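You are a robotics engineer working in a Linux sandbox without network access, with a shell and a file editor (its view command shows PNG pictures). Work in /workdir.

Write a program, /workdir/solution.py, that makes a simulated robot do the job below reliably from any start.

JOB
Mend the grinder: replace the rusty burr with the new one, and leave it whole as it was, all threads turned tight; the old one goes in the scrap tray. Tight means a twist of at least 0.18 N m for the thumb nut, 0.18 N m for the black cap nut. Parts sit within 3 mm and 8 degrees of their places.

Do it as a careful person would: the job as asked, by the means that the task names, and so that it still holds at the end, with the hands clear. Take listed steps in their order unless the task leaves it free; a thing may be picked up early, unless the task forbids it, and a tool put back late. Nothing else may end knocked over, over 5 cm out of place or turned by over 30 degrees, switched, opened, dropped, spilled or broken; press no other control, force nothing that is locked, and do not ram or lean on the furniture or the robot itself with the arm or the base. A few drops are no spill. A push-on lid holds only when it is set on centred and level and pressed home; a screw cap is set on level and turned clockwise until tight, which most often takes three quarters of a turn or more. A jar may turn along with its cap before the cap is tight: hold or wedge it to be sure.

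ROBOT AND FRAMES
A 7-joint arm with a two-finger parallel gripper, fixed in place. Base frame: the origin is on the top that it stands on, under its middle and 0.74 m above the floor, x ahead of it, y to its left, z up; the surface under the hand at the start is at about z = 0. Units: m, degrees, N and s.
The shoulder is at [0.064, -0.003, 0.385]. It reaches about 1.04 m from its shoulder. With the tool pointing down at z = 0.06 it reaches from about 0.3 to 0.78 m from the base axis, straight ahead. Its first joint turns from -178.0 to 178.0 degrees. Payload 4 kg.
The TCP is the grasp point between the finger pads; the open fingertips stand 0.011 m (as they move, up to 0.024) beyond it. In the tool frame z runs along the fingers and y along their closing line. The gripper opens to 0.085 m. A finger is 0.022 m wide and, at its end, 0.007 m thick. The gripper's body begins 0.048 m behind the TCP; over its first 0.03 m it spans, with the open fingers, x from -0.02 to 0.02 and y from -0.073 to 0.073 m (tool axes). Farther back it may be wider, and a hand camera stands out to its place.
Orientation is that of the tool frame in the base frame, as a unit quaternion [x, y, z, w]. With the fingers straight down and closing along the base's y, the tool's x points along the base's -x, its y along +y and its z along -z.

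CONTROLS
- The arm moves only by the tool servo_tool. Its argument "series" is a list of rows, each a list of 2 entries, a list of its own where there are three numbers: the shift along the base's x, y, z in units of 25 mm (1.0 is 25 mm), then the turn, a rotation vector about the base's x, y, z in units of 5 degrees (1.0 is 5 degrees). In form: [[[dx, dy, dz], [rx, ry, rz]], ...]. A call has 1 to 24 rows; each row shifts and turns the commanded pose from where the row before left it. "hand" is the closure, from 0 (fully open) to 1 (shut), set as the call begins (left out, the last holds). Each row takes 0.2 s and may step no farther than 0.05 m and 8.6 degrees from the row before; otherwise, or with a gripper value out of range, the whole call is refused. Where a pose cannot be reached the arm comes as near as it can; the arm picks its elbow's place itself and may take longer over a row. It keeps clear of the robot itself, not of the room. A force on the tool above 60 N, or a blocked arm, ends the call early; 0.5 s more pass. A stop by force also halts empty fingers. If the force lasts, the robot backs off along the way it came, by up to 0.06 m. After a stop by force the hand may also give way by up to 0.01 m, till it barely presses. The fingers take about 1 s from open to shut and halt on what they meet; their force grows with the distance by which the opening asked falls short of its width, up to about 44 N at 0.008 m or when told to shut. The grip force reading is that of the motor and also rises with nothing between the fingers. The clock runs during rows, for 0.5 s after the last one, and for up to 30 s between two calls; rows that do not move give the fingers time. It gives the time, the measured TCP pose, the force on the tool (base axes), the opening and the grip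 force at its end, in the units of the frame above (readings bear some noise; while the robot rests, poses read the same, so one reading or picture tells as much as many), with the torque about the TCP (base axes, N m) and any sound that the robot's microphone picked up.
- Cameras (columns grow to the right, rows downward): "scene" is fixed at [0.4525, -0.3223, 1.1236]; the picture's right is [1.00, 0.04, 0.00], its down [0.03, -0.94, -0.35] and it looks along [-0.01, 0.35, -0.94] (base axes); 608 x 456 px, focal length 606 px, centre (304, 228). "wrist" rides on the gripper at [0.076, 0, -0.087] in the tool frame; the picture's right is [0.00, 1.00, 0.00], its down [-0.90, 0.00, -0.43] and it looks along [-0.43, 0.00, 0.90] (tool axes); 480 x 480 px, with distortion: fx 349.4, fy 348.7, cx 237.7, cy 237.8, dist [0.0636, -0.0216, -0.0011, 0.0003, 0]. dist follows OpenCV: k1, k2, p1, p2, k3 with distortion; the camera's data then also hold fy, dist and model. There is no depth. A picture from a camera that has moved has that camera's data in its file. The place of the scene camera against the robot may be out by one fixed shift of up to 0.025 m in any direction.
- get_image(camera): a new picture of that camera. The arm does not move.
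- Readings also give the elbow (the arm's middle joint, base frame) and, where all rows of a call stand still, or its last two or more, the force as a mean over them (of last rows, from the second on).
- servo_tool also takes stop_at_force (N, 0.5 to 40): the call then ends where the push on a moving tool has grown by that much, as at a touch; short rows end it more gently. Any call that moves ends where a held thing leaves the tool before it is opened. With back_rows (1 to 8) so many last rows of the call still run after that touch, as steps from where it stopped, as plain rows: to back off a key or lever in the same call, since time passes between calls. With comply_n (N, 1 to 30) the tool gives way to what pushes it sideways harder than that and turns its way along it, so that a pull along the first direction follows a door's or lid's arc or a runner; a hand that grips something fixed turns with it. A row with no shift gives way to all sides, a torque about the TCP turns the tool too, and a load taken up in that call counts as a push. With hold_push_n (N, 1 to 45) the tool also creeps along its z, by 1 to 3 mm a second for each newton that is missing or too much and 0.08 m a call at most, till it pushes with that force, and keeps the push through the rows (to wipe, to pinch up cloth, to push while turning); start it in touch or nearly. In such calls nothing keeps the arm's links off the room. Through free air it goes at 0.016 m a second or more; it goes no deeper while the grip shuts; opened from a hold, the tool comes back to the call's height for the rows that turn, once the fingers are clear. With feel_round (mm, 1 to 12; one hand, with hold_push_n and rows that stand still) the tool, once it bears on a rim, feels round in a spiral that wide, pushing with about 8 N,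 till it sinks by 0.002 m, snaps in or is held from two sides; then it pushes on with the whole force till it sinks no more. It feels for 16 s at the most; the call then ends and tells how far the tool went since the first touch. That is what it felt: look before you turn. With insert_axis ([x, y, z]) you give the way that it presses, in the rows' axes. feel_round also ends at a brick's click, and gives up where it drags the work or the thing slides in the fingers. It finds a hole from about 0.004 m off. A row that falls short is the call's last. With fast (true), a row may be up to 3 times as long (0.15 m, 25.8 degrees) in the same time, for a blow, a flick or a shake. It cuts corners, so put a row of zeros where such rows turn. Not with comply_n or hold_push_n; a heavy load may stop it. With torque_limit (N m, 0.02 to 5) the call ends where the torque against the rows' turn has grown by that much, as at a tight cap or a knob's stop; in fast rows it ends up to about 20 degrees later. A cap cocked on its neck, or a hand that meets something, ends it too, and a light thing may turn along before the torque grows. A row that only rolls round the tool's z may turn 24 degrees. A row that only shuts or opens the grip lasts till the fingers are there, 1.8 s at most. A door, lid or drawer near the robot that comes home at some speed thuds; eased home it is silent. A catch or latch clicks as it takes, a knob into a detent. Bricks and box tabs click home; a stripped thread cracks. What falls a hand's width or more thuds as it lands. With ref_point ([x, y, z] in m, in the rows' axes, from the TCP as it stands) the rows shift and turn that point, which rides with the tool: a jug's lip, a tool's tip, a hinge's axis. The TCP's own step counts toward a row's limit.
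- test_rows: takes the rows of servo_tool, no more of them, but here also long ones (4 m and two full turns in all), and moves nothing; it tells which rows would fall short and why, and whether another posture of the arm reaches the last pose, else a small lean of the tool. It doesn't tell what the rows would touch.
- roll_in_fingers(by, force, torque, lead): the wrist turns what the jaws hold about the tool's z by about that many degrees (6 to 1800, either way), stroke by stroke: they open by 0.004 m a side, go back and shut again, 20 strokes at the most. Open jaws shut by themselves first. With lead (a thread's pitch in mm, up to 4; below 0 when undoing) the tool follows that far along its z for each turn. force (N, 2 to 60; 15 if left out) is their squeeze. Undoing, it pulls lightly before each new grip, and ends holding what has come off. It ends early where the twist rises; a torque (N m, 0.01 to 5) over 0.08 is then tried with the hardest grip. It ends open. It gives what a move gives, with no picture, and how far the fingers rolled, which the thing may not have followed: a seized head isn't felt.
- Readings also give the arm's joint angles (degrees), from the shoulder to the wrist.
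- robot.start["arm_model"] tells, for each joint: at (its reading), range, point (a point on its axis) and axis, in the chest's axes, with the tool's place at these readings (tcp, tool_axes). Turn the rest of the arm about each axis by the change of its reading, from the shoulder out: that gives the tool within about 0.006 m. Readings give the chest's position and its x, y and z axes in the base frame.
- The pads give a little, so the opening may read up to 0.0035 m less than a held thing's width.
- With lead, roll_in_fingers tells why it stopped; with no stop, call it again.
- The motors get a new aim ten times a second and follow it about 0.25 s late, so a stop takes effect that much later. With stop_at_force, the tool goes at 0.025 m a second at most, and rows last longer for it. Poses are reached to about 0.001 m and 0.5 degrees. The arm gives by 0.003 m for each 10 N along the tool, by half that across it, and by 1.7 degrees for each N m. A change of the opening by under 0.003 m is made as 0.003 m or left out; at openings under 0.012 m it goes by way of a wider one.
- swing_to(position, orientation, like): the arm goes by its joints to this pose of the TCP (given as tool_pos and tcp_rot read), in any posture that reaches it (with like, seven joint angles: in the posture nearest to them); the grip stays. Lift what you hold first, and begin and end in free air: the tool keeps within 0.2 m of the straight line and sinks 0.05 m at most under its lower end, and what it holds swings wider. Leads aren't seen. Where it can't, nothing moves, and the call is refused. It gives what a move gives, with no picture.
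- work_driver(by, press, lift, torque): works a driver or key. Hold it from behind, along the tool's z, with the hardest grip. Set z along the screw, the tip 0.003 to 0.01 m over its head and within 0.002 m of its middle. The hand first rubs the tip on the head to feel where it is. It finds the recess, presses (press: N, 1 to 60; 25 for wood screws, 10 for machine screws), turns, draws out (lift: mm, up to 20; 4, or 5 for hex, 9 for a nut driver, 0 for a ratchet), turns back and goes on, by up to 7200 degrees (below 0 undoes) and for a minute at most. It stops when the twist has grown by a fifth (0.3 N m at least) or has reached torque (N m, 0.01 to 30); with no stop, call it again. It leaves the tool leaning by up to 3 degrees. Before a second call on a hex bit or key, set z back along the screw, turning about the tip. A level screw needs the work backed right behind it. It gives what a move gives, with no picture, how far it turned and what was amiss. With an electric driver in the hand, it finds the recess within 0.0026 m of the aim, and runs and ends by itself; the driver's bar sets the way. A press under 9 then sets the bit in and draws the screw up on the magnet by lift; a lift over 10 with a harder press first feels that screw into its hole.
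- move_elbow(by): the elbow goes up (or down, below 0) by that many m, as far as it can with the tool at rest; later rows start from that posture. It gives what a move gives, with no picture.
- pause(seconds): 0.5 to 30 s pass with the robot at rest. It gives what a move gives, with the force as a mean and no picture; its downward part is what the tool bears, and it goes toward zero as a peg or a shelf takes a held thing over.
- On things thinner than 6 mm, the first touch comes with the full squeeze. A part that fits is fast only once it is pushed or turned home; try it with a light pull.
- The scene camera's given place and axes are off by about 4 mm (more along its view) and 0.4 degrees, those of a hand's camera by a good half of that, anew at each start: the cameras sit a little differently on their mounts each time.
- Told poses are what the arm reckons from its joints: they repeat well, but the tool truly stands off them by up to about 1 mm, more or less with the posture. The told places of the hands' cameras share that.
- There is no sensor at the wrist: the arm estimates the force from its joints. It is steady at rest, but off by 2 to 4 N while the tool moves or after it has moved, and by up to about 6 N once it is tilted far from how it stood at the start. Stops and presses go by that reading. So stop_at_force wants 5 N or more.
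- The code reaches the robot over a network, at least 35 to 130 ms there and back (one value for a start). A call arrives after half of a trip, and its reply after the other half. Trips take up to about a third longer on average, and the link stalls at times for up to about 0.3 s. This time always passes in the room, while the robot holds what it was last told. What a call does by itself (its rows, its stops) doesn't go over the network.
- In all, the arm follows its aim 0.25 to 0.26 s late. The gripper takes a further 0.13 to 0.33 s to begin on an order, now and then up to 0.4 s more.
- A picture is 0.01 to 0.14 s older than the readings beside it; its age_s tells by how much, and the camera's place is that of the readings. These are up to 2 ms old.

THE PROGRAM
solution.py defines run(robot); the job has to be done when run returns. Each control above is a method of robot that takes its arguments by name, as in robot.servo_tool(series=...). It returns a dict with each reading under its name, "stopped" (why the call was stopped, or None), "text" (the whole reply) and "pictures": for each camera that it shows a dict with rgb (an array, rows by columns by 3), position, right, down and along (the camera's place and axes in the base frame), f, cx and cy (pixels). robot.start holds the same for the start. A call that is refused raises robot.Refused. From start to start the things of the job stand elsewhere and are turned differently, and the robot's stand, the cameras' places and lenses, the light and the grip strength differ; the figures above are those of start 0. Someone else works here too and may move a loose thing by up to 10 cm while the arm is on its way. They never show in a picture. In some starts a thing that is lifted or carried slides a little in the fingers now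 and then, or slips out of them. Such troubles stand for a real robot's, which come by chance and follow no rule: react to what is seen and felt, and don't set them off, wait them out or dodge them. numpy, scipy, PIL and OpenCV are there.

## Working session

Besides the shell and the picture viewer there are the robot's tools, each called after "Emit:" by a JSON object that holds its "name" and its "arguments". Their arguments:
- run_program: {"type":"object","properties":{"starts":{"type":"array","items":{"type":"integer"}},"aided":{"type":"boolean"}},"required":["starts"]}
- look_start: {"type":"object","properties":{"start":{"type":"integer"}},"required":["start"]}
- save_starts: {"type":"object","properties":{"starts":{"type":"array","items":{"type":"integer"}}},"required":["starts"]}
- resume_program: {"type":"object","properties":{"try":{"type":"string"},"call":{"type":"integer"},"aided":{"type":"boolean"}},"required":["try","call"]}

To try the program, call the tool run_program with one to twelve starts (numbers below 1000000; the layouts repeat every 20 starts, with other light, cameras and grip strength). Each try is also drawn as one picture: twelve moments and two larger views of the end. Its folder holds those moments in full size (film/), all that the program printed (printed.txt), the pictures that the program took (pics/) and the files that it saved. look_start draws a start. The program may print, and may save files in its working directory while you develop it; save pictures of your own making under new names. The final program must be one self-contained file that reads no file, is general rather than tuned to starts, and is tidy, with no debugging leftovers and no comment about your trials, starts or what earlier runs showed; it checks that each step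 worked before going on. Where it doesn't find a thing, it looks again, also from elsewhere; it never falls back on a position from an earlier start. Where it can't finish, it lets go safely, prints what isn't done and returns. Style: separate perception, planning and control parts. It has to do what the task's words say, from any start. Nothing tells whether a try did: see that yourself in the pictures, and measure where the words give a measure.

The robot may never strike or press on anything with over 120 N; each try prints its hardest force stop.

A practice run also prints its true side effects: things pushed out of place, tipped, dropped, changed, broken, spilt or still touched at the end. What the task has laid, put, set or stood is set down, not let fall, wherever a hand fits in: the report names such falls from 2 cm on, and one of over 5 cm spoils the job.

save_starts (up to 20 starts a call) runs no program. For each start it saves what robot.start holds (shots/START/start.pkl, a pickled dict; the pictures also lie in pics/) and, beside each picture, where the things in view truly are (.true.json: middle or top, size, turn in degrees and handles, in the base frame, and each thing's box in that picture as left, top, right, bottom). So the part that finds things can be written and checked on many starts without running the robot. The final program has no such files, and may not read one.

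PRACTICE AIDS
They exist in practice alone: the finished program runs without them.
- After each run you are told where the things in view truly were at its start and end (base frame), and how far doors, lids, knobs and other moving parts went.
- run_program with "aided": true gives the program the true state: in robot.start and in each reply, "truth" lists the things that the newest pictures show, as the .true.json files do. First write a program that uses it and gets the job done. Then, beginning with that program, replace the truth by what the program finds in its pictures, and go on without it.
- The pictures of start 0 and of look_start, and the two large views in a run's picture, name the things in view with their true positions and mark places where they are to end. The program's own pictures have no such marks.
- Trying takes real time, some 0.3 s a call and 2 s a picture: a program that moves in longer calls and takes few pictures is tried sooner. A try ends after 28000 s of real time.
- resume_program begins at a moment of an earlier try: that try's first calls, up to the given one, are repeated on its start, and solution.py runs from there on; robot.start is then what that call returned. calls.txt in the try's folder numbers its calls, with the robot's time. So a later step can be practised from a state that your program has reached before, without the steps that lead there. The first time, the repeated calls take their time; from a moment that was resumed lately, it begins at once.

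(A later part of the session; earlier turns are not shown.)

```bash
cd /workdir; cat src/c_perception.py
```

```text
# ======================================================================================
# Perception
# ======================================================================================

# How far a pose may be off before a fit: along and about x, y and z.
ON_LEVEL = (0.004, 0.004, 0.0001, 0.1, 0.1, 15)
CROOKED = (0.004, 0.004, 0.004, 10, 10, 10)
ON_POST = (0.0002, 0.0002, 0.004, 0.1, 0.1, 6)
IN_FINGERS = (0.00005, 0.00005, 0.002, 0.1, 0.1, 0.1)
SHIFTED = (0.0007, 0.0005, 0.003, 2, 3, 3)


class View:
    """A picture with its camera. `gap` is the finger gap if the hand's camera took it."""

    def __init__(self, picture, tint=None, gap=None):
        rgb = picture['rgb'].astype(np.float32)
        self.size = np.array(rgb.shape[1::-1])
        self.focal = np.array([picture['f'], picture.get('fy', picture['f'])])
        self.middle = np.array([picture['cx'], picture['cy']])
        self.distortion = np.array(picture.get('dist', np.zeros(5)), float)
        axes = np.column_stack([picture['right'], picture['down'], picture['along']])
        self.pose = shift(*picture['position']) @ turn(*Rotation.from_matrix(axes).as_rotvec(degrees=True))
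        self.tool = None if gap is None else self.pose @ inverse(CAMERA_MOUNT)
        self.hand = [] if gap is None else [(fingers(gap), self.tool)]
        self.light = cv2.GaussianBlur((rgb / 255) ** 2.2, (0, 0), 0.7)
        logs = np.log(cv2.GaussianBlur(rgb, (0, 0), 1.0) + 8)
        across, down = (cv2.Sobel(logs, cv2.CV_32F, *order) / 8 for order in ((1, 0), (0, 1)))
        self.slopes = np.dstack([(a * b).mean(axis=2) for a, b in ((across, across), (across, down), (down, down))])
        self.chroma, self.level = logs[..., [0, 2]] - logs[..., [1]], logs.max(axis=2)
        if tint is None:
            tint = np.median(self.chroma[self.level > np.percentile(self.level, 60)], axis=0)
        self._balance(tint)
        self.move_camera(self.pose)

    def move_camera(self, pose):
        self.pose = pose
        self.hand_mask = self.silhouette(self.hand, grow=8)

    def add_to_hand(self, shape, held):
        self.hand.append((shape, self.tool @ held))
        self.move_camera(self.pose)

    def balance_on(self, points):
        """Take the table's colour from these points, most of which show it."""
        pixels = np.round(self.project(points)).astype(int).clip(0, self.size - 1)
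        self._balance(np.median(self.chroma[pixels[:, 1], pixels[:, 0]], axis=0))

    def _balance(self, tint):
        """Colours are log ratios against the table, which cancels the camera's cast and exposure."""
        plain = self.level > np.percentile(self.level, 80)
        for tolerance in (0.08, 0.05, 0.03):
            alike = (np.linalg.norm(self.chroma - tint, axis=2) < tolerance) & (self.level > np.median(self.level) - 0.3)
            if alike.mean() > 0.05:
                plain, tint = alike, np.median(self.chroma[alike], axis=0)
        self.tint = tint
        red, blue = np.moveaxis(self.chroma - tint, 2, 0)
        bright = self.level - np.median(self.level[plain])
        warmth = np.clip((red - blue) / 2, 0, np.clip(-0.25 * bright, 0, 0.07))
        table = (np.hypot(red - warmth, blue + warmth) < 0.055) & (bright > -0.6)
        # Steel mirrors the table, so it also shows by its flutes and edges. The crank's knob is tan.
        rough = cv2.morphologyEx(bright, cv2.MORPH_GRADIENT, disc(2)) > 0.16
        steel = opened((rough | ~table) & (red < 0.2) & (np.abs(blue - 0.1) < 0.35), 2)
        steel = opened(ndimage.binary_fill_holes(~opened(~steel, 3)), 4)
        self.masks = {'table': table,
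                      'steel': steel,
                      'yellow': (blue < -0.35) & (red < 0.4),
                      'red': (red > 0.42) & (blue > 0.0),
                      'rust': (red > 0.2) & (red - blue > 0.25) & (blue > -0.35),
                      'blue': (blue > 0.45) & (red < -0.15),
                      'black': (bright < -0.55) & (red < 0.12) & (blue > 0.04) & (blue < 0.5)}

    def mask(self, colour):
        return self.masks[colour] & ~self.hand_mask

    def pixels(self, points):
        """Pixels of points in the camera's frame."""
        x, y = (points[:, :2] / np.maximum(points[:, 2:], 0.005)).T
        k1, k2, p1, p2, k3 = self.distortion
        r = np.minimum(x * x + y * y, 1.5)
        gain = 1 + r * (k1 + r * (k2 + r * k3))
        bent = [x * gain + 2 * p1 * x * y + p2 * (r + 2 * x * x), y * gain + p1 * (r + 2 * y * y) + 2 * p2 * x * y]
        return np.column_stack(bent) * self.focal + self.middle

    def project(self, points):
        return self.pixels(apply(inverse(self.pose), points))

    def lookup(self, mask, points):
        """The mask's value at each point; False outside the picture."""
        pixels = np.round(self.project(points)).astype(int)
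        inside = ((pixels >= 0) & (pixels < self.size)).all(axis=1)
        pixels[~inside] = 0
        return inside & mask[pixels[:, 1], pixels[:, 0]]

    def on_level(self, pixel, level):
        """The point at that height which a pixel shows."""
        ideal = cv2.undistortPoints(((pixel - self.middle) / self.focal).reshape(1, 1, 2), np.eye(3), self.distortion)
        ray = self.pose[:3, :3] @ np.append(ideal, 1.0)
        return self.pose[:3, 3] + ray * (level - self.pose[2, 3]) / min(ray[2], -1e-3)

    def silhouette(self, bodies, grow=0):
        mask = np.zeros(self.size[::-1], np.uint8)
        for shape, pose in bodies:
            to_camera = inverse(self.pose) @ pose
            for solid in shape.solids:
                corners = apply(to_camera, solid.corners)
                if corners[:, 2].min() > 0.0:
                    outline = cv2.convexHull(np.round(self.pixels(corners).clip(-4000, 4000) * 4).astype(np.int32))
                    cv2.fillConvexPoly(mask, outline, 1, shift=2)
        return grown(mask, grow)

    def edge_support(self, shape, pose, offsets):
        """How much of the shape's edges would lie on the picture's, for each offset of its position."""
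        points, spans = shape.visible_edges(apply(inverse(pose), self.pose[:3, 3]))
        every = slice(None, None, len(points) // 120 + 1)
        pixels = self.project(apply(pose, points[every]))
        along = self.project(apply(pose, points[every] + spans[every])) - pixels
        x, y = unit(along).T
        centre = apply(pose, [shape.centre])
        moved = (pixels + (self.project(centre + offsets) - self.project(centre))[:, None]).astype(np.float32)
        slopes = cv2.remap(self.slopes * ~self.hand_mask[..., None], moved[..., 0], moved[..., 1], cv2.INTER_LINEAR)
        energy = np.maximum((slopes * np.column_stack([y * y, -2 * x * y, x * x])).sum(axis=2), 0)
        return energy / (energy + 0.05 ** 2) @ np.linalg.norm(along, axis=1)

    def match_edges(self, shape, to_camera, reach, scenery):
        """Look up to `reach` pixels to either side of the shape's visible edges for edges in the picture."""
        points, spans = shape.visible_edges(inverse(to_camera)[:3, 3])
        seen = apply(to_camera, points)
        pixels = self.pixels(seen)
        keep = (seen[:, 2] > 0.02) & ((pixels > reach + 3) & (pixels < self.size - reach - 4)).all(axis=1)
        for other, pose in self.hand + scenery:
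            to_other = inverse(pose) @ self.pose
            keep[keep] = ~other.hides(apply(to_other, seen[keep]), to_other[:3, 3])
        points, pixels = points[keep], pixels[keep]
        along = self.pixels(apply(to_camera, points + spans[keep])) - pixels
        normals = unit(along)[:, ::-1] * [1, -1]
        offsets, weights = self._nearest_edges(pixels, normals, reach) if keep.any() else (np.zeros(0), np.zeros(0))
        return Edges(points, pixels + offsets[:, None] * normals, normals, weights, np.linalg.norm(along, axis=1))

    def _nearest_edges(self, pixels, normals, reach):
        steps = np.arange(-reach - 1, reach + 1.01, 0.5)
        grid = (pixels[:, None] + steps[:, None] * normals[:, None]).astype(np.float32)
        profile = cv2.remap(self.light, grid[..., 0], grid[..., 1], cv2.INTER_LINEAR)
        slope = np.linalg.norm(profile[:, 2:] - profile[:, :-2], axis=2)
        before, here, after = slope[:, :-2], slope[:, 1:-1], slope[:, 2:]
        grey = (profile[:, 2:-2].mean(axis=2) + 1e-4) ** (1 / 2.2)
        contrast = here / (2.2 * grey ** 1.2 * (grey + 0.12))
        strength = contrast ** 2 / (contrast ** 2 + 0.08 ** 2) * ((here >= before) & (here > after))
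        steps = steps[2:-2]
        best = np.arange(len(pixels)), (strength * np.exp(-0.5 * (steps / reach) ** 2)).argmax(axis=1)
        peak = (before - after)[best] / np.minimum((before - 2 * here + after)[best], -1e-9)
        return steps[best[1]] + 0.25 * peak.clip(-1, 1), strength[best]


@dataclass
class Edges:
    """Points of a shape, the picture's edges found for them, and how clear and how long those are."""
    points: np.ndarray
    pixels: np.ndarray
    normals: np.ndarray
    weights: np.ndarray
    lengths: np.ndarray


@dataclass
class Match:
    pose: np.ndarray
    score: float


def best(matches):
    return max(matches, key=lambda match: match.score, default=Match(None, 0.0))


def disc(radius):
    return cv2.getStructuringElement(cv2.MORPH_ELLIPSE, (2 * radius + 1, 2 * radius + 1))


def opened(mask, radius):
    return cv2.morphologyEx(mask.astype(np.uint8), cv2.MORPH_OPEN, disc(radius)) > 0


def grown(mask, radius):
    return cv2.dilate(mask.astype(np.uint8), disc(radius)) > 0


def nudge(change):
    """Pose of three shifts and three turns."""
    return shift(*change[:3]) @ turn(*change[3:6])


def fit_edges(shape, views, to_camera, spread, reaches, scenery=()):
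    """Find the numbers x, expected within `spread` of zero, that lay the shape on the pictures' edges.

    `to_camera(x, view)` is the shape's pose in a camera. Returns x and the share of the
    shape's visible edges that the pictures then confirm.
    """
    spread = np.array(spread, float)
    x, score = np.zeros(len(spread)), 0.0
    for reach in reaches:
        found = [view.match_edges(shape, to_camera(x * spread, view), reach, list(scenery)) for view in views]

        def misses(at):
            return np.concatenate([((view.pixels(apply(to_camera(at * spread, view), edges.points)) - edges.pixels)
                                    * edges.normals).sum(axis=1) for view, edges in zip(views, found)])

        evidence = np.concatenate([edges.weights * edges.lengths for edges in found])
        miss, step = misses(x), np.zeros(len(x))
        slopes = np.column_stack([(misses(x + 1e-3 * axis) - miss) / 1e-3 for axis in np.eye(len(x))])
        for scale in (reach, reach / 2, reach / 4):
            weights = evidence / 2.5 / (1 + ((miss + slopes @ step) / scale) ** 2)
            step = -np.linalg.solve(slopes.T @ (weights[:, None] * slopes) + np.eye(len(x)),
                                    slopes.T @ (weights * miss) + x)
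        x = x + step
        confirmed = evidence @ np.exp(-0.5 * ((miss + slopes @ step) / 0.8) ** 2)
        score = confirmed / (sum(edges.lengths.sum() for edges in found) + 30)
    return x * spread, float(score)


def fit_pose(shape, views, pose, spread, scenery, axes):
    """Refine a pose; `spread` is how far it may be off along and about `axes`.

    Blur and shade make things look a little larger or smaller, so the size is fitted too.
    """
    rest, middle = inverse(axes) @ pose, shift(*shape.centre)

    def to_camera(x, view):
        swell = middle @ np.diag([1 + x[6]] * 3 + [1]) @ inverse(middle)
        return inverse(view.pose) @ axes @ nudge(x) @ rest @ swell

    spread = (*spread, 0.0004 / np.abs(shape.corners - shape.centre).max())
    change, score = fit_edges(shape, views, to_camera, spread, (6, 4, 3, 2, 2), scenery)
    return Match(axes @ nudge(change) @ rest, score)


def slide(shape, views, pose, reach=0.012):
    """Shift a pose sideways to where the shape's edges meet the most edges of the pictures."""
    steps = np.arange(-reach, reach + 0.0005, 0.001)
    offsets = np.stack(np.meshgrid(steps, steps, 0.0), axis=-1).reshape(-1, 3)
    return shift(*offsets[sum(view.edge_support(shape, pose, offsets) for view in views).argmax()]) @ pose


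def blobs(mask, split=0):
    """Each patch of a mask with its area and middle; also the lumps of a patch that are thicker than `split`."""
    count, labels, stats, middles = cv2.connectedComponentsWithStats(mask.astype(np.uint8))
    areas = stats[:, cv2.CC_STAT_AREA]
    found = [(labels == i, areas[i], middles[i]) for i in range(1, count) if areas[i] >= 20]
    lumps = blobs(opened(mask, split)) if split else []
    return found + [lump for lump in lumps if lump[1] < 0.6 * areas[labels[lump[0]][0]]]


def spot_grinder(view):
    """Rough pose of the grinder, front and back unknown: two yellow nuts with the red hopper between."""
    nuts = [view.on_level(middle, 0.094) for _, _, middle in blobs(view.mask('yellow'))]
    red = view.mask('red')
    plate = np.vstack([circle(0.015, 0.076, x=x) for x in (-0.056, 0.056)] + [circle(0.036, 0.115)])
    matches = [Match(None, 0.25)]
    for i, one in enumerate(nuts):
        for other in nuts[:i]:
            x, y, _ = (one + other) / 2
            misfit = abs(np.linalg.norm(one - other) / (2 * STUD_X) - 1)
            if misfit < 0.12 and 0.2 < radius_of([x, y]) < 0.9:
                pose = shift(x, y) @ turn(z=math.degrees(math.atan2(*(one - other)[1::-1])))
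                matches.append(Match(pose, view.lookup(red, apply(pose, plate)).mean() - misfit))
    return best(matches).pose


def measure_grinder(views, rough, parts):
    """Fit the whole grinder and the mounting error of the hand's camera to pictures from several sides."""
    solids = GRINDER.solids + [Solid(apply(part.seat, solid.corners))
                               for part in parts for solid in part.kind.shape.solids]
    whole = Shape(solids, [apply(part.seat, loop) for part in parts for loop in part.kind.shape.loops], spacing=0.003)
    spread = [0.005, 0.005, 0.001, 0, 0, 2] + [0.003, 0.003, 0.003, 0.3, 0.3, 0.3]
    fits = []
    for start in (rough, rough @ turn(z=180)):
        x, score = fit_edges(whole, views, lambda x, view: inverse(view.pose @ nudge(x[6:])) @ start @ nudge(x),
                             spread, (10, 8, 6, 4, 3, 2, 2))
        fits.append((Match(start @ nudge(x), score), nudge(x[6:])))
    return max(fits, key=lambda fit: fit[0].score)


class Finder:
    """Looks for one kind of thing among the bodies whose places are known."""

    def __init__(self, kind, grinder, scenery):
        self.kind, self.grinder, self.scenery = kind, grinder, scenery
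        self._patches = lru_cache(maxsize=None)(self._unexplained)

    def _unexplained(self, view):
        """Pixels of the thing's colour that no known body accounts for."""
        alike = [(shape, pose) for shape, pose in self.scenery if self.kind.colour in LOOKS[shape]]
        return opened(view.mask(self.kind.colour) & ~view.silhouette(alike, grow=4), 1)

    def sightings(self, view):
        """For each patch of the right colour and size on the table or the grinder, the poses that would give it."""
        hidden = view.silhouette(self.scenery, grow=3) | view.hand_mask
        ground = view.mask('table') | hidden
        found = []
        for patch, area, middle in blobs(self._patches(view), split=7):
            if ground[grown(patch, 8) & ~grown(patch, 4)].mean() > 0.4:
                found.append(self._explain(view, patch, area, middle, hidden))
        return sorted(filter(None, found), key=lambda matches: -matches[0].score)

    def _levels(self, view, pixel):
        """Heights of the surfaces that a thing seen at this pixel may be standing on."""
        def local(level):
            return apply(inverse(self.grinder), view.on_level(pixel, level + self.kind.shape.centre[2]))[:2]

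        levels = [] if (np.abs(local(0.0)) < BOARD_HALF).all() else [0.0]
        levels += [level for level in (BOARD_TOP, 0.076, 0.085) if (np.abs(local(level)) < BOARD_HALF).all()]
        reach = 0.02 + np.linalg.norm(self.kind.shape.centre[:2])
        return levels + [level for level in (0.1, 0.115, 0.13, 0.144, 0.156, 0.165)
                         if np.linalg.norm(local(level)) < reach]

    def _explain(self, view, patch, area, middle, hidden):
        shape, matches = self.kind.shape, []
        step = 6 if np.ptp(shape.corners, axis=0).max() > 0.1 else 22.5
        for level in self._levels(view, middle):
            for roll in self.kind.rolls:
                period = 360 if roll % 180 else self.kind.symmetry
                tries = []
                for yaw in np.arange(0, max(period, 1), step):
                    pose = resting(shape, turn(z=yaw) @ turn(y=roll), level)
                    match = self._lay_over(view, pose, patch, area, middle, hidden)
                    if match is None:
                        break
                    tries.append(match)
                matches += sorted(tries, key=lambda match: -match.score)[:2 if step < 10 else 4]
        return sorted((match for match in matches if match.score > 0.35 * self.kind.fill), key=lambda match: -match.score)

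    def _lay_over(self, view, pose, patch, area, middle, hidden):
        """Slide the pose under a patch and score the overlap; None if their sizes differ too much."""
        centre = apply(pose, self.kind.shape.centre)
        target = view.on_level(middle, centre[2])
        pose = shift(*(target - centre)) @ pose
        for last in (False, True):
            outline = view.silhouette([(self.kind.shape, pose)]) & (patch | ~hidden)
            moments = cv2.moments(outline.astype(np.uint8), True)
            if not 0.25 * area < moments['m00'] < 3 * area / self.kind.fill:
                return None
            if last:
                shared = np.count_nonzero(outline & patch)
                return Match(pose, shared / (area + moments['m00'] - shared))
            drawn = np.array([moments['m10'], moments['m01']]) / moments['m00']
            pose = shift(*(target - view.on_level(drawn, centre[2]))) @ pose

    def candidates(self, view):
        """Places worth a closer look, the likeliest first."""
        fits = [best(self.track([view], match.pose) for match in matches[:3]) for matches in self.sightings(view)]
        return sorted(fits, key=lambda match: -match.score)

    def identify(self, views, guess):
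        """The best explanation of what close pictures show near a guessed pose."""
        shape = self.kind.shape
        near = apply(guess, shape.centre)
        poses = [match.pose for view in views for matches in self.sightings(view) for match in matches
                 if np.linalg.norm((apply(match.pose, shape.centre) - near)[:2]) < 0.05]
        poses.append(slide(shape, views, guess, reach=0.03))
        fits = sorted((self.track(views, pose) for pose in poses), key=lambda match: -match.score)
        if not 0.1 < fits[0].score < self.kind.sure + 0.08:
            return fits[0]
        chance = np.random.default_rng(0)
        crooked = []
        for i in range(60):
            pose = fits[i % min(len(fits), 4)].pose
            centre, foot = apply(pose, shape.centre), apply(pose, shape.corners)[:, 2].min()
            axes = placed_at(pose, centre)
            reach = np.minimum(30, np.degrees(0.015 / np.abs(shape.corners - shape.centre).max(axis=0)[[1, 0]]))
            pose = axes @ turn(*chance.uniform(-reach, reach)) @ inverse(axes) @ pose
            pose = resting(shape, pose, foot + chance.choice([0, 0, 0.01, 0.02]))
            crooked.append(self.refine(views, slide(shape, views, pose), CROOKED))
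        crooked = best(self.refine(views, match.pose, CROOKED)
                       for match in sorted(crooked, key=lambda match: -match.score)[:5])
        return crooked if crooked.score > fits[0].score + 0.06 else fits[0]

    def track(self, views, pose):
        """Fit a thing that lies as the pose says, but maybe a little to one side."""
        return self.refine(views, slide(self.kind.shape, views, pose), ON_LEVEL)

    def follow(self, views, pose, spread, axes):
        """Fit a thing that may have slid along the z of `axes` or swung about their y."""
        match = self.refine(views, pose, spread, axes)
        if match.score > self.kind.sure + 0.12:
            return match
        moved = best(self.refine(views, axes @ shift(z=slid) @ turn(y=swung) @ inverse(axes) @ pose, SHIFTED, axes)
                     for slid in (-0.008, -0.004, 0, 0.004, 0.008) for swung in range(-24, 25, 6))
        return moved if moved.score > match.score + 0.06 else match

    def refine(self, views, pose, spread, axes=None):
        axes = shift(*apply(pose, self.kind.shape.centre)) if axes is None else axes
        match = fit_pose(self.kind.shape, views, pose, spread, self.scenery, axes)
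        return Match(match.pose, match.score * self._colour_agreement(views, match.pose))

    def _colour_agreement(self, views, pose):
        """1 if the thing's colour fills its outline and ends there, else less."""
        shared = either = 0
        for view in views:
            outline = view.silhouette([(self.kind.shape, pose)])
            colour = view.mask(self.kind.colour)
            shared += np.count_nonzero(outline & colour)
            either += np.count_nonzero((outline & ~view.hand_mask) | (self._patches(view) & grown(outline, 8)))
        return min(1.0, shared / (either + 1) / self.kind.fill)
```

```bash
cd /workdir; cat src/d_planning.py; cat dev/wrap.py
```

```text
# ======================================================================================
# Planning
# ======================================================================================

MAP_REACH, FINE_CELL, COARSE_CELL = 0.9, 0.002, 0.006
UNSEEN_SLOPE, UNSEEN_HEIGHT = 2.5, 0.3
SHOULDER, WRIST_LENGTH, WRIST_RANGE = np.array([*ARM_AXIS, 0.385]), 0.31, (0.25, 0.725)
STROKE = 300
PITCHES = (-38, -30, -15, 0, 15, 30, 45, 52, 60, 68)


def cells(points, cell):
    """Rows and columns of a map that is centred on the arm."""
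    index = np.floor((points[:, :2] - ARM_AXIS + MAP_REACH) / cell).astype(int)
    return tuple(index.clip(0, round(2 * MAP_REACH / cell) - 1).T)


class Table:
    """The places that pictures have shown to be bare table, or where a known thing has stood."""

    def __init__(self):
        steps = (np.arange(round(2 * MAP_REACH / COARSE_CELL)) + 0.5) * COARSE_CELL - MAP_REACH
        x, y = np.meshgrid(steps + ARM_AXIS[0], steps + ARM_AXIS[1], indexing='ij')
        self.points = np.dstack([x, y, np.zeros_like(x)])
        self.seen = np.zeros(x.shape, bool)

    def add_view(self, view):
        self.seen |= view.lookup(opened(view.mask('table'), 2), self.points.reshape(-1, 3)).reshape(self.seen.shape)

    def add_body(self, shape, pose):
        foot = np.zeros(self.seen.shape, bool)
        foot[cells(apply(pose, shape.bulk), COARSE_CELL)] = True
        self.seen |= ndimage.binary_fill_holes(grown(foot, 3))

    def top(self):
        return max(blobs(~opened(~self.seen, 2)), key=lambda blob: blob[1])[0]


class Terrain:
    """A height map of the known bodies. Where the table has not been seen, it rises steeply."""

    def __init__(self, table, bodies):
        self.table, top = table, table.top()
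        size = (round(2 * MAP_REACH / FINE_CELL),) * 2
        heights = np.zeros(size, np.float32)
        solids = [apply(pose, solid.corners) for shape, pose in bodies for solid in shape.solids]
        for corners in sorted(solids, key=lambda corners: corners[:, 2].max()):
            outline = cv2.convexHull(np.column_stack(cells(corners, FINE_CELL)[::-1]).astype(np.int32))
            cv2.fillConvexPoly(heights, outline, float(corners[:, 2].max()))
        self.to_edge = ndimage.distance_transform_edt(top) * COARSE_CELL
        self.to_body = ndimage.distance_transform_edt(cv2.resize(heights, top.shape) <= 0) * COARSE_CELL
        unseen = np.minimum(ndimage.distance_transform_edt(~top) * COARSE_CELL * UNSEEN_SLOPE, UNSEEN_HEIGHT)
        heights = np.maximum(heights, cv2.resize(unseen.astype(np.float32), size))
        self.heights = {margin: cv2.dilate(heights, disc(round(margin / FINE_CELL))) for margin in (0.0, 0.006, 0.014)}

    def headroom(self, points, margin):
        """How far the points stay above everything that is within `margin` of them, seen from above."""
        return float((points[:, 2] - self.heights[margin][cells(points, FINE_CELL)]).min())


def within_reach(tool):
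    stretch = np.linalg.norm(apply(tool, [0, 0, -WRIST_LENGTH]) - SHOULDER)
    return WRIST_RANGE[0] < stretch < WRIST_RANGE[1] and abs(wrist_angle(tool)) < 160


def viewpoint(point, height, wrist):
    """The hand above a point, or as near to it as the arm comes."""
    farthest = math.sqrt(0.71 ** 2 - (height + WRIST_LENGTH - SHOULDER[2]) ** 2)
    place = ARM_AXIS + unit(point[:2] - ARM_AXIS) * np.clip(radius_of(point), 0.3, farthest)
    return tool_pose([*place, height], bearing_of(place) + wrist)


def route(terrain, start, goal, points, clearance, floor):
    """Poses from above `start` to above `goal`, round the arm's base and over what is in the way.

    The points, given in the tool's frame, keep `clearance` from all bodies and `floor` from the table.
    """
    ends = np.array([[bearing_of(tool[:3, 3]), radius_of(tool[:3, 3]), wrist_angle(tool)] for tool in (start, goal)])
    leans = [turn(z=-heading_of(tool)) @ placed_at(tool, 0) for tool in (start, goal)]
    leaning = turn_between(*leans)
    swept, stretched, rolled = ends[1] - ends[0]
    length = math.hypot(math.radians(swept) * ends[:, 1].max(), stretched)
    count = math.ceil(max(length / 0.02, abs(goal[2, 3] - start[2, 3]) / 0.03,
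                          (abs(swept + rolled) + np.linalg.norm(leaning)) / 8, 1))
    shares, poses, lowest = np.linspace(0, 1, count + 1), [], []
    for share in shares:
        bearing, radius, wrist = ends[0] + share * (ends[1] - ends[0])
        poses.append(shift(*ARM_AXIS) @ turn(z=bearing) @ shift(radius) @ turn(z=wrist)
                     @ turn(*share * leaning) @ leans[0])
        swept_points = apply(poses[-1], points)
        lowest.append(max(clearance - terrain.headroom(swept_points, 0.014), floor - swept_points[:, 2].min()))
    rows = np.arange(count + 1)
    lowest = (np.array(lowest) - 0.03 * np.abs(rows - rows[:, None])).max(axis=1)
    direct = np.interp(shares, (0, 1), (max(start[2, 3], lowest[0]), max(goal[2, 3], lowest[-1])))
    return [shift(z=height) @ pose for height, pose in zip(np.maximum(lowest, direct), poses)]


def levelled(pose, about):
    """The pose turned about a point of its own frame, by the least that makes its z vertical."""
    axis = np.cross(pose[:3, 2], UP)
    pivot = shift(*apply(pose, about))
    return pivot @ turn(*unit(axis) * tilt_of(pose)) @ inverse(pivot) @ pose


@dataclass
class Grasp:
    tool: np.ndarray
    handle: tuple       # the point of the thing that the fingers centre
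    gap: float
    square: bool        # along the thing's axis, as it has to be held for fitting it
    next_pitch: float   # of the hand when it sets the thing down again
    cost: float


def square_grasps(thing, grinder):
    """Grasps along the axis. The hopper and the crank should go back the way round that they were."""
    kind = thing.kind
    for heading in kind.headings:
        tool = tool_pose([0, 0, kind.grip], heading)
        same_way = kind.symmetry < 180 or within_reach(grinder @ thing.seat @ tool)
        if same_way or kind.symmetry == 180:
            cost = 0.5 * (not same_way) + 0.5 * (kind is CRANK and heading > 0)
            yield Grasp(thing.pose @ tool, (0, 0, 0), kind.width + kind.slack, True, 0, cost)


def slanted_grasps(thing):
    """Grasps with the fingertips from which a pitch of the hand stands the thing up, or helps towards that."""
    kind, axis = thing.kind, thing.pose[:3, 2]
    foot = apply(thing.pose, kind.shape.corners)[:, 2].min()
    if abs(axis[2]) > 0.9:
        ways = [(heading, kind.handle, kind.width, 0) for heading in range(0, 360, 15)]
    else:
        towards = math.degrees(math.atan2(axis[1], axis[0]))
        middle, length = (*kind.handle[:2], kind.shape.centre[2]), 2 * kind.shape.centre[2]
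        ways = [(towards + side, kind.handle, kind.width, 0) for side in (0, 180)]
        ways += [(towards + side, middle, length, None) for side in (-90, 90)]
    for heading, handle, width, across in ways:
        lean = math.degrees(math.atan2(axis @ turn(z=heading)[:3, 0], axis[2]))
        outcomes = [(0, 3)]
        if across is not None:
            outcomes += [(lean, 1)] + [(lean - math.copysign(90, lean), 2)] * (abs(lean) > 135)
        for pitch in PITCHES:
            tool = tool_pose(apply(thing.pose, handle), heading, pitch) @ shift(z=-0.018)
            tool = shift(z=max(0.0, foot + 0.002 - apply(tool, fingers(width).corners)[:, 2].min())) @ tool
            for change, cost in outcomes:
                if PITCHES[0] - 4 <= pitch + change <= PITCHES[-1] + 4:
                    steepest = max(abs(angle - 12) for angle in (pitch, pitch + change))
                    next_pitch = float(np.clip(pitch + change, PITCHES[0], PITCHES[-1]))
                    yield Grasp(tool, handle, width + 0.016, False, next_pitch, cost + steepest / 200)


def grasps(thing, grinder, terrain, heading):
    """The grasps that leave the open hand clear, the best first. `heading` is the hand's present one."""
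    found = list(square_grasps(thing, grinder)) if tilt_of(thing.pose) < 40 else []
    if len(thing.kind.rolls) > 1:
        found += slanted_grasps(thing)
    ranked = []
    for grasp in found:
        points = apply(grasp.tool, hand_points(grasp.gap))
        if within_reach(grasp.tool) and terrain.headroom(points, 0.0) > -0.002:
            grasp.cost += 0.4 * (terrain.headroom(points, 0.006) < -0.002)
            grasp.cost += (abs(wrist_angle(grasp.tool)) + abs(wrap(heading_of(grasp.tool) - heading))) / 1500
            ranked.append(grasp)
    return sorted(ranked, key=lambda grasp: grasp.cost)


def stance(held, pitch):
    """The hand's orientation, heading along x, for setting down what it holds."""
    thing = tool_pose([0, 0, 0], 0, pitch) @ held
    return (levelled(thing, [0, 0, 0]) if tilt_of(thing) < 30 else thing) @ inverse(held)


def standing_at(shape, held, orientation, place, level):
    """The hand's pose with that orientation in which the thing held rests over a place."""
    thing = orientation @ held
    thing = shift(*(place[:2] - apply(thing, shape.centre)[:2])) @ thing
    return resting(shape, thing, level) @ inverse(held)


def parking_places(terrain, scene, shape, held, grasp, near):
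    """Poses of the hand for setting a thing down on free table, close by and away from the edges."""
    places = terrain.table.points[::3, ::3].reshape(-1, 3)
    to_edge, to_body = (room[cells(places, COARSE_CELL)] for room in (terrain.to_edge, terrain.to_body))
    radius = radius_of(places)
    cost = (np.linalg.norm(places[:, :2] - near[:2], axis=1) + 3 * np.maximum(0, 0.11 - to_edge)
            + 2 * np.maximum(0, np.abs(radius - 0.5) - 0.12)
            + 0.15 * ~scene.lookup(opened(scene.mask('table'), 10), places))
    usable = (np.minimum(to_edge, to_body) > 0.03) & (np.abs(radius - 0.5) < 0.2)
    orientation, points = stance(held, grasp.next_pitch), hand_points(grasp.gap)
    for room in (0.035, 0.015):
        for place in places[usable][np.argsort(cost[usable])]:
            for wrist in sorted(range(-120, 121, 15), key=abs):
                tool = standing_at(shape, held, turn(z=bearing_of(place) + wrist) @ orientation, place, 0.0)
                outline = cells(apply(tool @ held, shape.bulk), COARSE_CELL)
                if (min(terrain.to_edge[outline].min(), terrain.to_body[outline].min()) > room and within_reach(tool)
                        and terrain.headroom(apply(tool, points), 0.014) > -0.004):
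                    yield tool
                    break


def tray_places(terrain, tray, shape, held, grasp):
    """Poses of the hand for setting a thing down in the tray; it leans only where it has to."""
    options = itertools.product((0, 10, -10, 20, -20, 30, 45), np.linspace(-0.03, 0.03, 5),
                                np.linspace(-0.016, 0.016, 3), (0, -45, 45))
    for lean, x, y, wrist in sorted(options, key=lambda option: abs(option[0]) / 200 + math.hypot(*option[1:3])):
        place = apply(tray, [x, y, 0])
        orientation = turn(z=bearing_of(place)) @ turn(y=-lean) @ turn(z=wrist) @ stance(held, grasp.next_pitch)
        tool = standing_at(shape, held, orientation, place, TRAY_FLOOR)
        if within_reach(shift(z=0.05) @ tool) and within_reach(tool):
            if terrain.headroom(apply(tool, hand_points(grasp.gap)), 0.0) > 0:
                yield tool


def seated_poses(part, grinder, held):
    """Poses of the hand with the part in its seat, the best first. A nut starts with the wrist wound back."""
    wanted = STROKE / 2 - 10 if part.threaded else 0
    tools = [grinder @ part.seat @ turn(z=yaw) @ inverse(held) for yaw in np.arange(0, 360, part.kind.symmetry or 10)]
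    if part.kind.symmetry < 180:
        tools.sort(key=lambda tool: abs(wrist_angle(tool) - wanted))
    return list(filter(within_reach, tools))


# ---- development wrapper ----
import pickle as _pickle, traceback as _tb, time as _time, builtins as _bi, functools as _ft, copy as _copy
_LOG = None
_DEPTH = [0]
_STATE = dict(n=0, t=0.0, truth=[], shop=None)
def _log(*a):
    if _LOG:
        _LOG.write(f"{_STATE['n']:4d} {_STATE['t']:6.1f} " + '  ' * _DEPTH[0] + ' '.join(str(x) for x in a) + '\n'); _LOG.flush()
def print(*a):
    _log('PRINT', *a); _bi.print(*a)
def _r(v, k=1, s=1e3): return str(np.round(np.asarray(v, float) * s, k).tolist()).replace(' ', '')
_NAMES = {NEW_BURR: 'new burr', RUSTY_BURR: 'rusty burr', HOPPER: 'grinder hopper', THUMB_NUT: 'thumb nut', COLLAR: 'black collar',
          CRANK: 'grinder crank', CAP_NUT: 'black cap nut', TRAY: 'bmill scrap'}
def _err(kind, pose):
    if pose is None: return 'None'
    c = apply(pose, kind.shape.centre)
    out = f'at {_r(c, 0)} yaw {yaw_of(pose):.0f} tilt {tilt_of(pose):.1f}'
    T = [t for t in _STATE['truth'] if t['name'] == _NAMES[kind]]
    if T:
        pos = lambda t: np.array(t['centre']) if 'centre' in t else np.array(t['top']) + [0, 0, 0.011]
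        t = min(T, key=lambda t: np.linalg.norm(pos(t) - c))
        dy = wrap(yaw_of(pose) - t['yaw'] + (90 if kind is CRANK else 0), kind.symmetry) if kind.symmetry else 0
        out += f" ERR {_r(c - pos(t))} dyaw {dy:.1f} truetilt {t.get('tilt')}"
    return out
class _Proxy:
    def __init__(s, robot):
        s._r = robot; s.Refused = robot.Refused; s.start = robot.start; s.rec = [('start', {}, s._pack(robot.start))]
    @staticmethod
    def _pack(r):
        r = dict(r)
        r['pictures'] = {k: dict(p, rgb=cv2.imencode('.png', p['rgb'])[1]) for k, p in (r.get('pictures') or {}).items()}
        return r
    def __getattr__(s, name):
        f = getattr(s._r, name)
        def call(**k):
            _STATE['n'] += 1
            try: r = f(**k)
            except s.Refused as e:
                s.rec.append((name, k, str(e))); _log('.', name, 'REFUSED', str(e)[:300]); raise
            s.rec.append((name, k, s._pack(r)))
            _STATE['t'] = r.get('time', _STATE['t'])
            if name == 'get_image': _STATE['truth'] = r.get('truth') or []; _log('. pic', k['camera'])
            elif name == 'test_rows':
                if 'every row' not in r['text']: _log('. test', r['text'][:200].replace('\n', '|'))
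            else:
                o = {a: (round(b, 2) if isinstance(b, float) else b) for a, b in k.items() if a not in ('series', 'position', 'orientation', 'like')}
                R = np.eye(4); R[:3, :3] = Rotation.from_quat(r['tcp_rot']).as_matrix(); J = r['joint angles']
                tot = np.sum(k['series'], axis=0) if 'series' in k else np.zeros((2, 3))
                _log('.', name[:5], len(k.get('series', [])), f"d{_r(tot[0], 1, 25)} r{_r(tot[1], 0, 5)}", o or '', f"-> p{_r(r['tool_pos'])} h{heading_of(R):.0f} F{_r(r['contact_force'], 1, 1)} Tz{r['wrist_torque'][2]} g{r['finger_gap'] * 1e3:.1f} J{J[2]:.0f},{J[6]:.0f}",
                     ('STOP ' + str(r['stopped'])[:70]) if r['stopped'] else '', 'OUTOFREACH' if 'out of reach' in r['text'] else '',
                     *[l[:150] for l in r['text'].split('\n') if l.startswith(('sound', 'felt', 'feel', 'heard')) or 'microphone' in l])
            return r
        return call
def _trace(cls, name, after=None):
    f = getattr(cls, name)
    @_ft.wraps(f)
    def g(self, *a, **k):
        _log(name.upper(), *[x.name for x in a if isinstance(x, Thing)])
        _DEPTH[0] += 1
        try:
            r = f(self, *a, **k)
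            if after: _log('=', after(self, r, *a))
            return r
        finally: _DEPTH[0] -= 1
    setattr(cls, name, g)
def _quiet(cls, name, after):
    f = getattr(cls, name)
    @_ft.wraps(f)
    def g(self, *a, **k):
        outer = not _STATE.get('busy'); _STATE['busy'] = True; t0 = _time.process_time()
        try: r = f(self, *a, **k)
        finally:
            if outer: _STATE['busy'] = False
        if outer: _log('~', name, after(self, r, *a), f'({_time.process_time() - t0:.1f}s)')
        return r
    setattr(cls, name, g)
def _held(s):
    out = f'held {_r(s.held[:3, 3])} crook {tilt_of(tool_pose([0, 0, 0], 0) @ s.held):.1f}'
    return out
def _gerr(s):
    T = [t for t in _STATE['truth0'] if t['name'] == 'grinder hopper']
    out = f'grinder {_r(s.grinder[:3, 3])} yaw {yaw_of(s.grinder):.1f} camerr {_r(s.wrist_error[:3, 3])} scene {_r(s.scene_error[:3, 3])}'
    return out + (f" ERR {_r(s.grinder[:2, 3] - T[0]['centre'][:2])} {wrap(yaw_of(s.grinder) - T[0]['yaw']):.1f}" if T else '')
def _install():
    for n in ('find', '_inspect', 'park', 'set_down', 'let_go', '_unscrew', 'slide_on', 'screw_on', '_start_thread', 'recover', 'line_up'):
        if hasattr(Workshop, n): _trace(Workshop, n)
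    _trace(Workshop, 'survey', lambda s, r: _gerr(s))
    _trace(Workshop, 'pick', lambda s, r, t: _held(s) + f' square {s.grasp.square}')
    _trace(Workshop, 'check_hold', lambda s, r: _held(s) + f' slid {r * 1e3:.1f}')
    for n in ('take_off', 'scrap', 'fit', 'straighten', 'check'): _trace(Repair, n)
    for n in ('identify', 'track', 'follow', 'refine'):
        _quiet(Finder, n, lambda s, r, *a: f'{_NAMES[s.kind]} {r.score:.2f} ' + _err(s.kind, r.pose))
    _quiet(Finder, 'candidates', lambda s, r, *a: _NAMES[s.kind] + ' ' + '; '.join(f'{m.score:.2f} ' + _r(m.pose[:3, 3], 0) for m in r[:4]))
    global measure_grinder
    _mg = measure_grinder
    def measure_grinder(*a):
        r = _mg(*a); _log('~ measure_grinder', round(r[0].score, 2)); return r
_real_run = run
def run(robot):
    global _LOG
    _LOG = open('log.txt', 'w'); _install()
    _STATE['truth0'] = robot.start.get('truth') or []
    p = _Proxy(robot)
    try: _real_run(p)
    except Exception:
        _log(_tb.format_exc()); _bi.print('CRASH', _tb.format_exc()[-600:])
    _log('END cpu', round(_time.process_time()))
    _pickle.dump(p.rec, open('calls.pkl', 'wb'))
```

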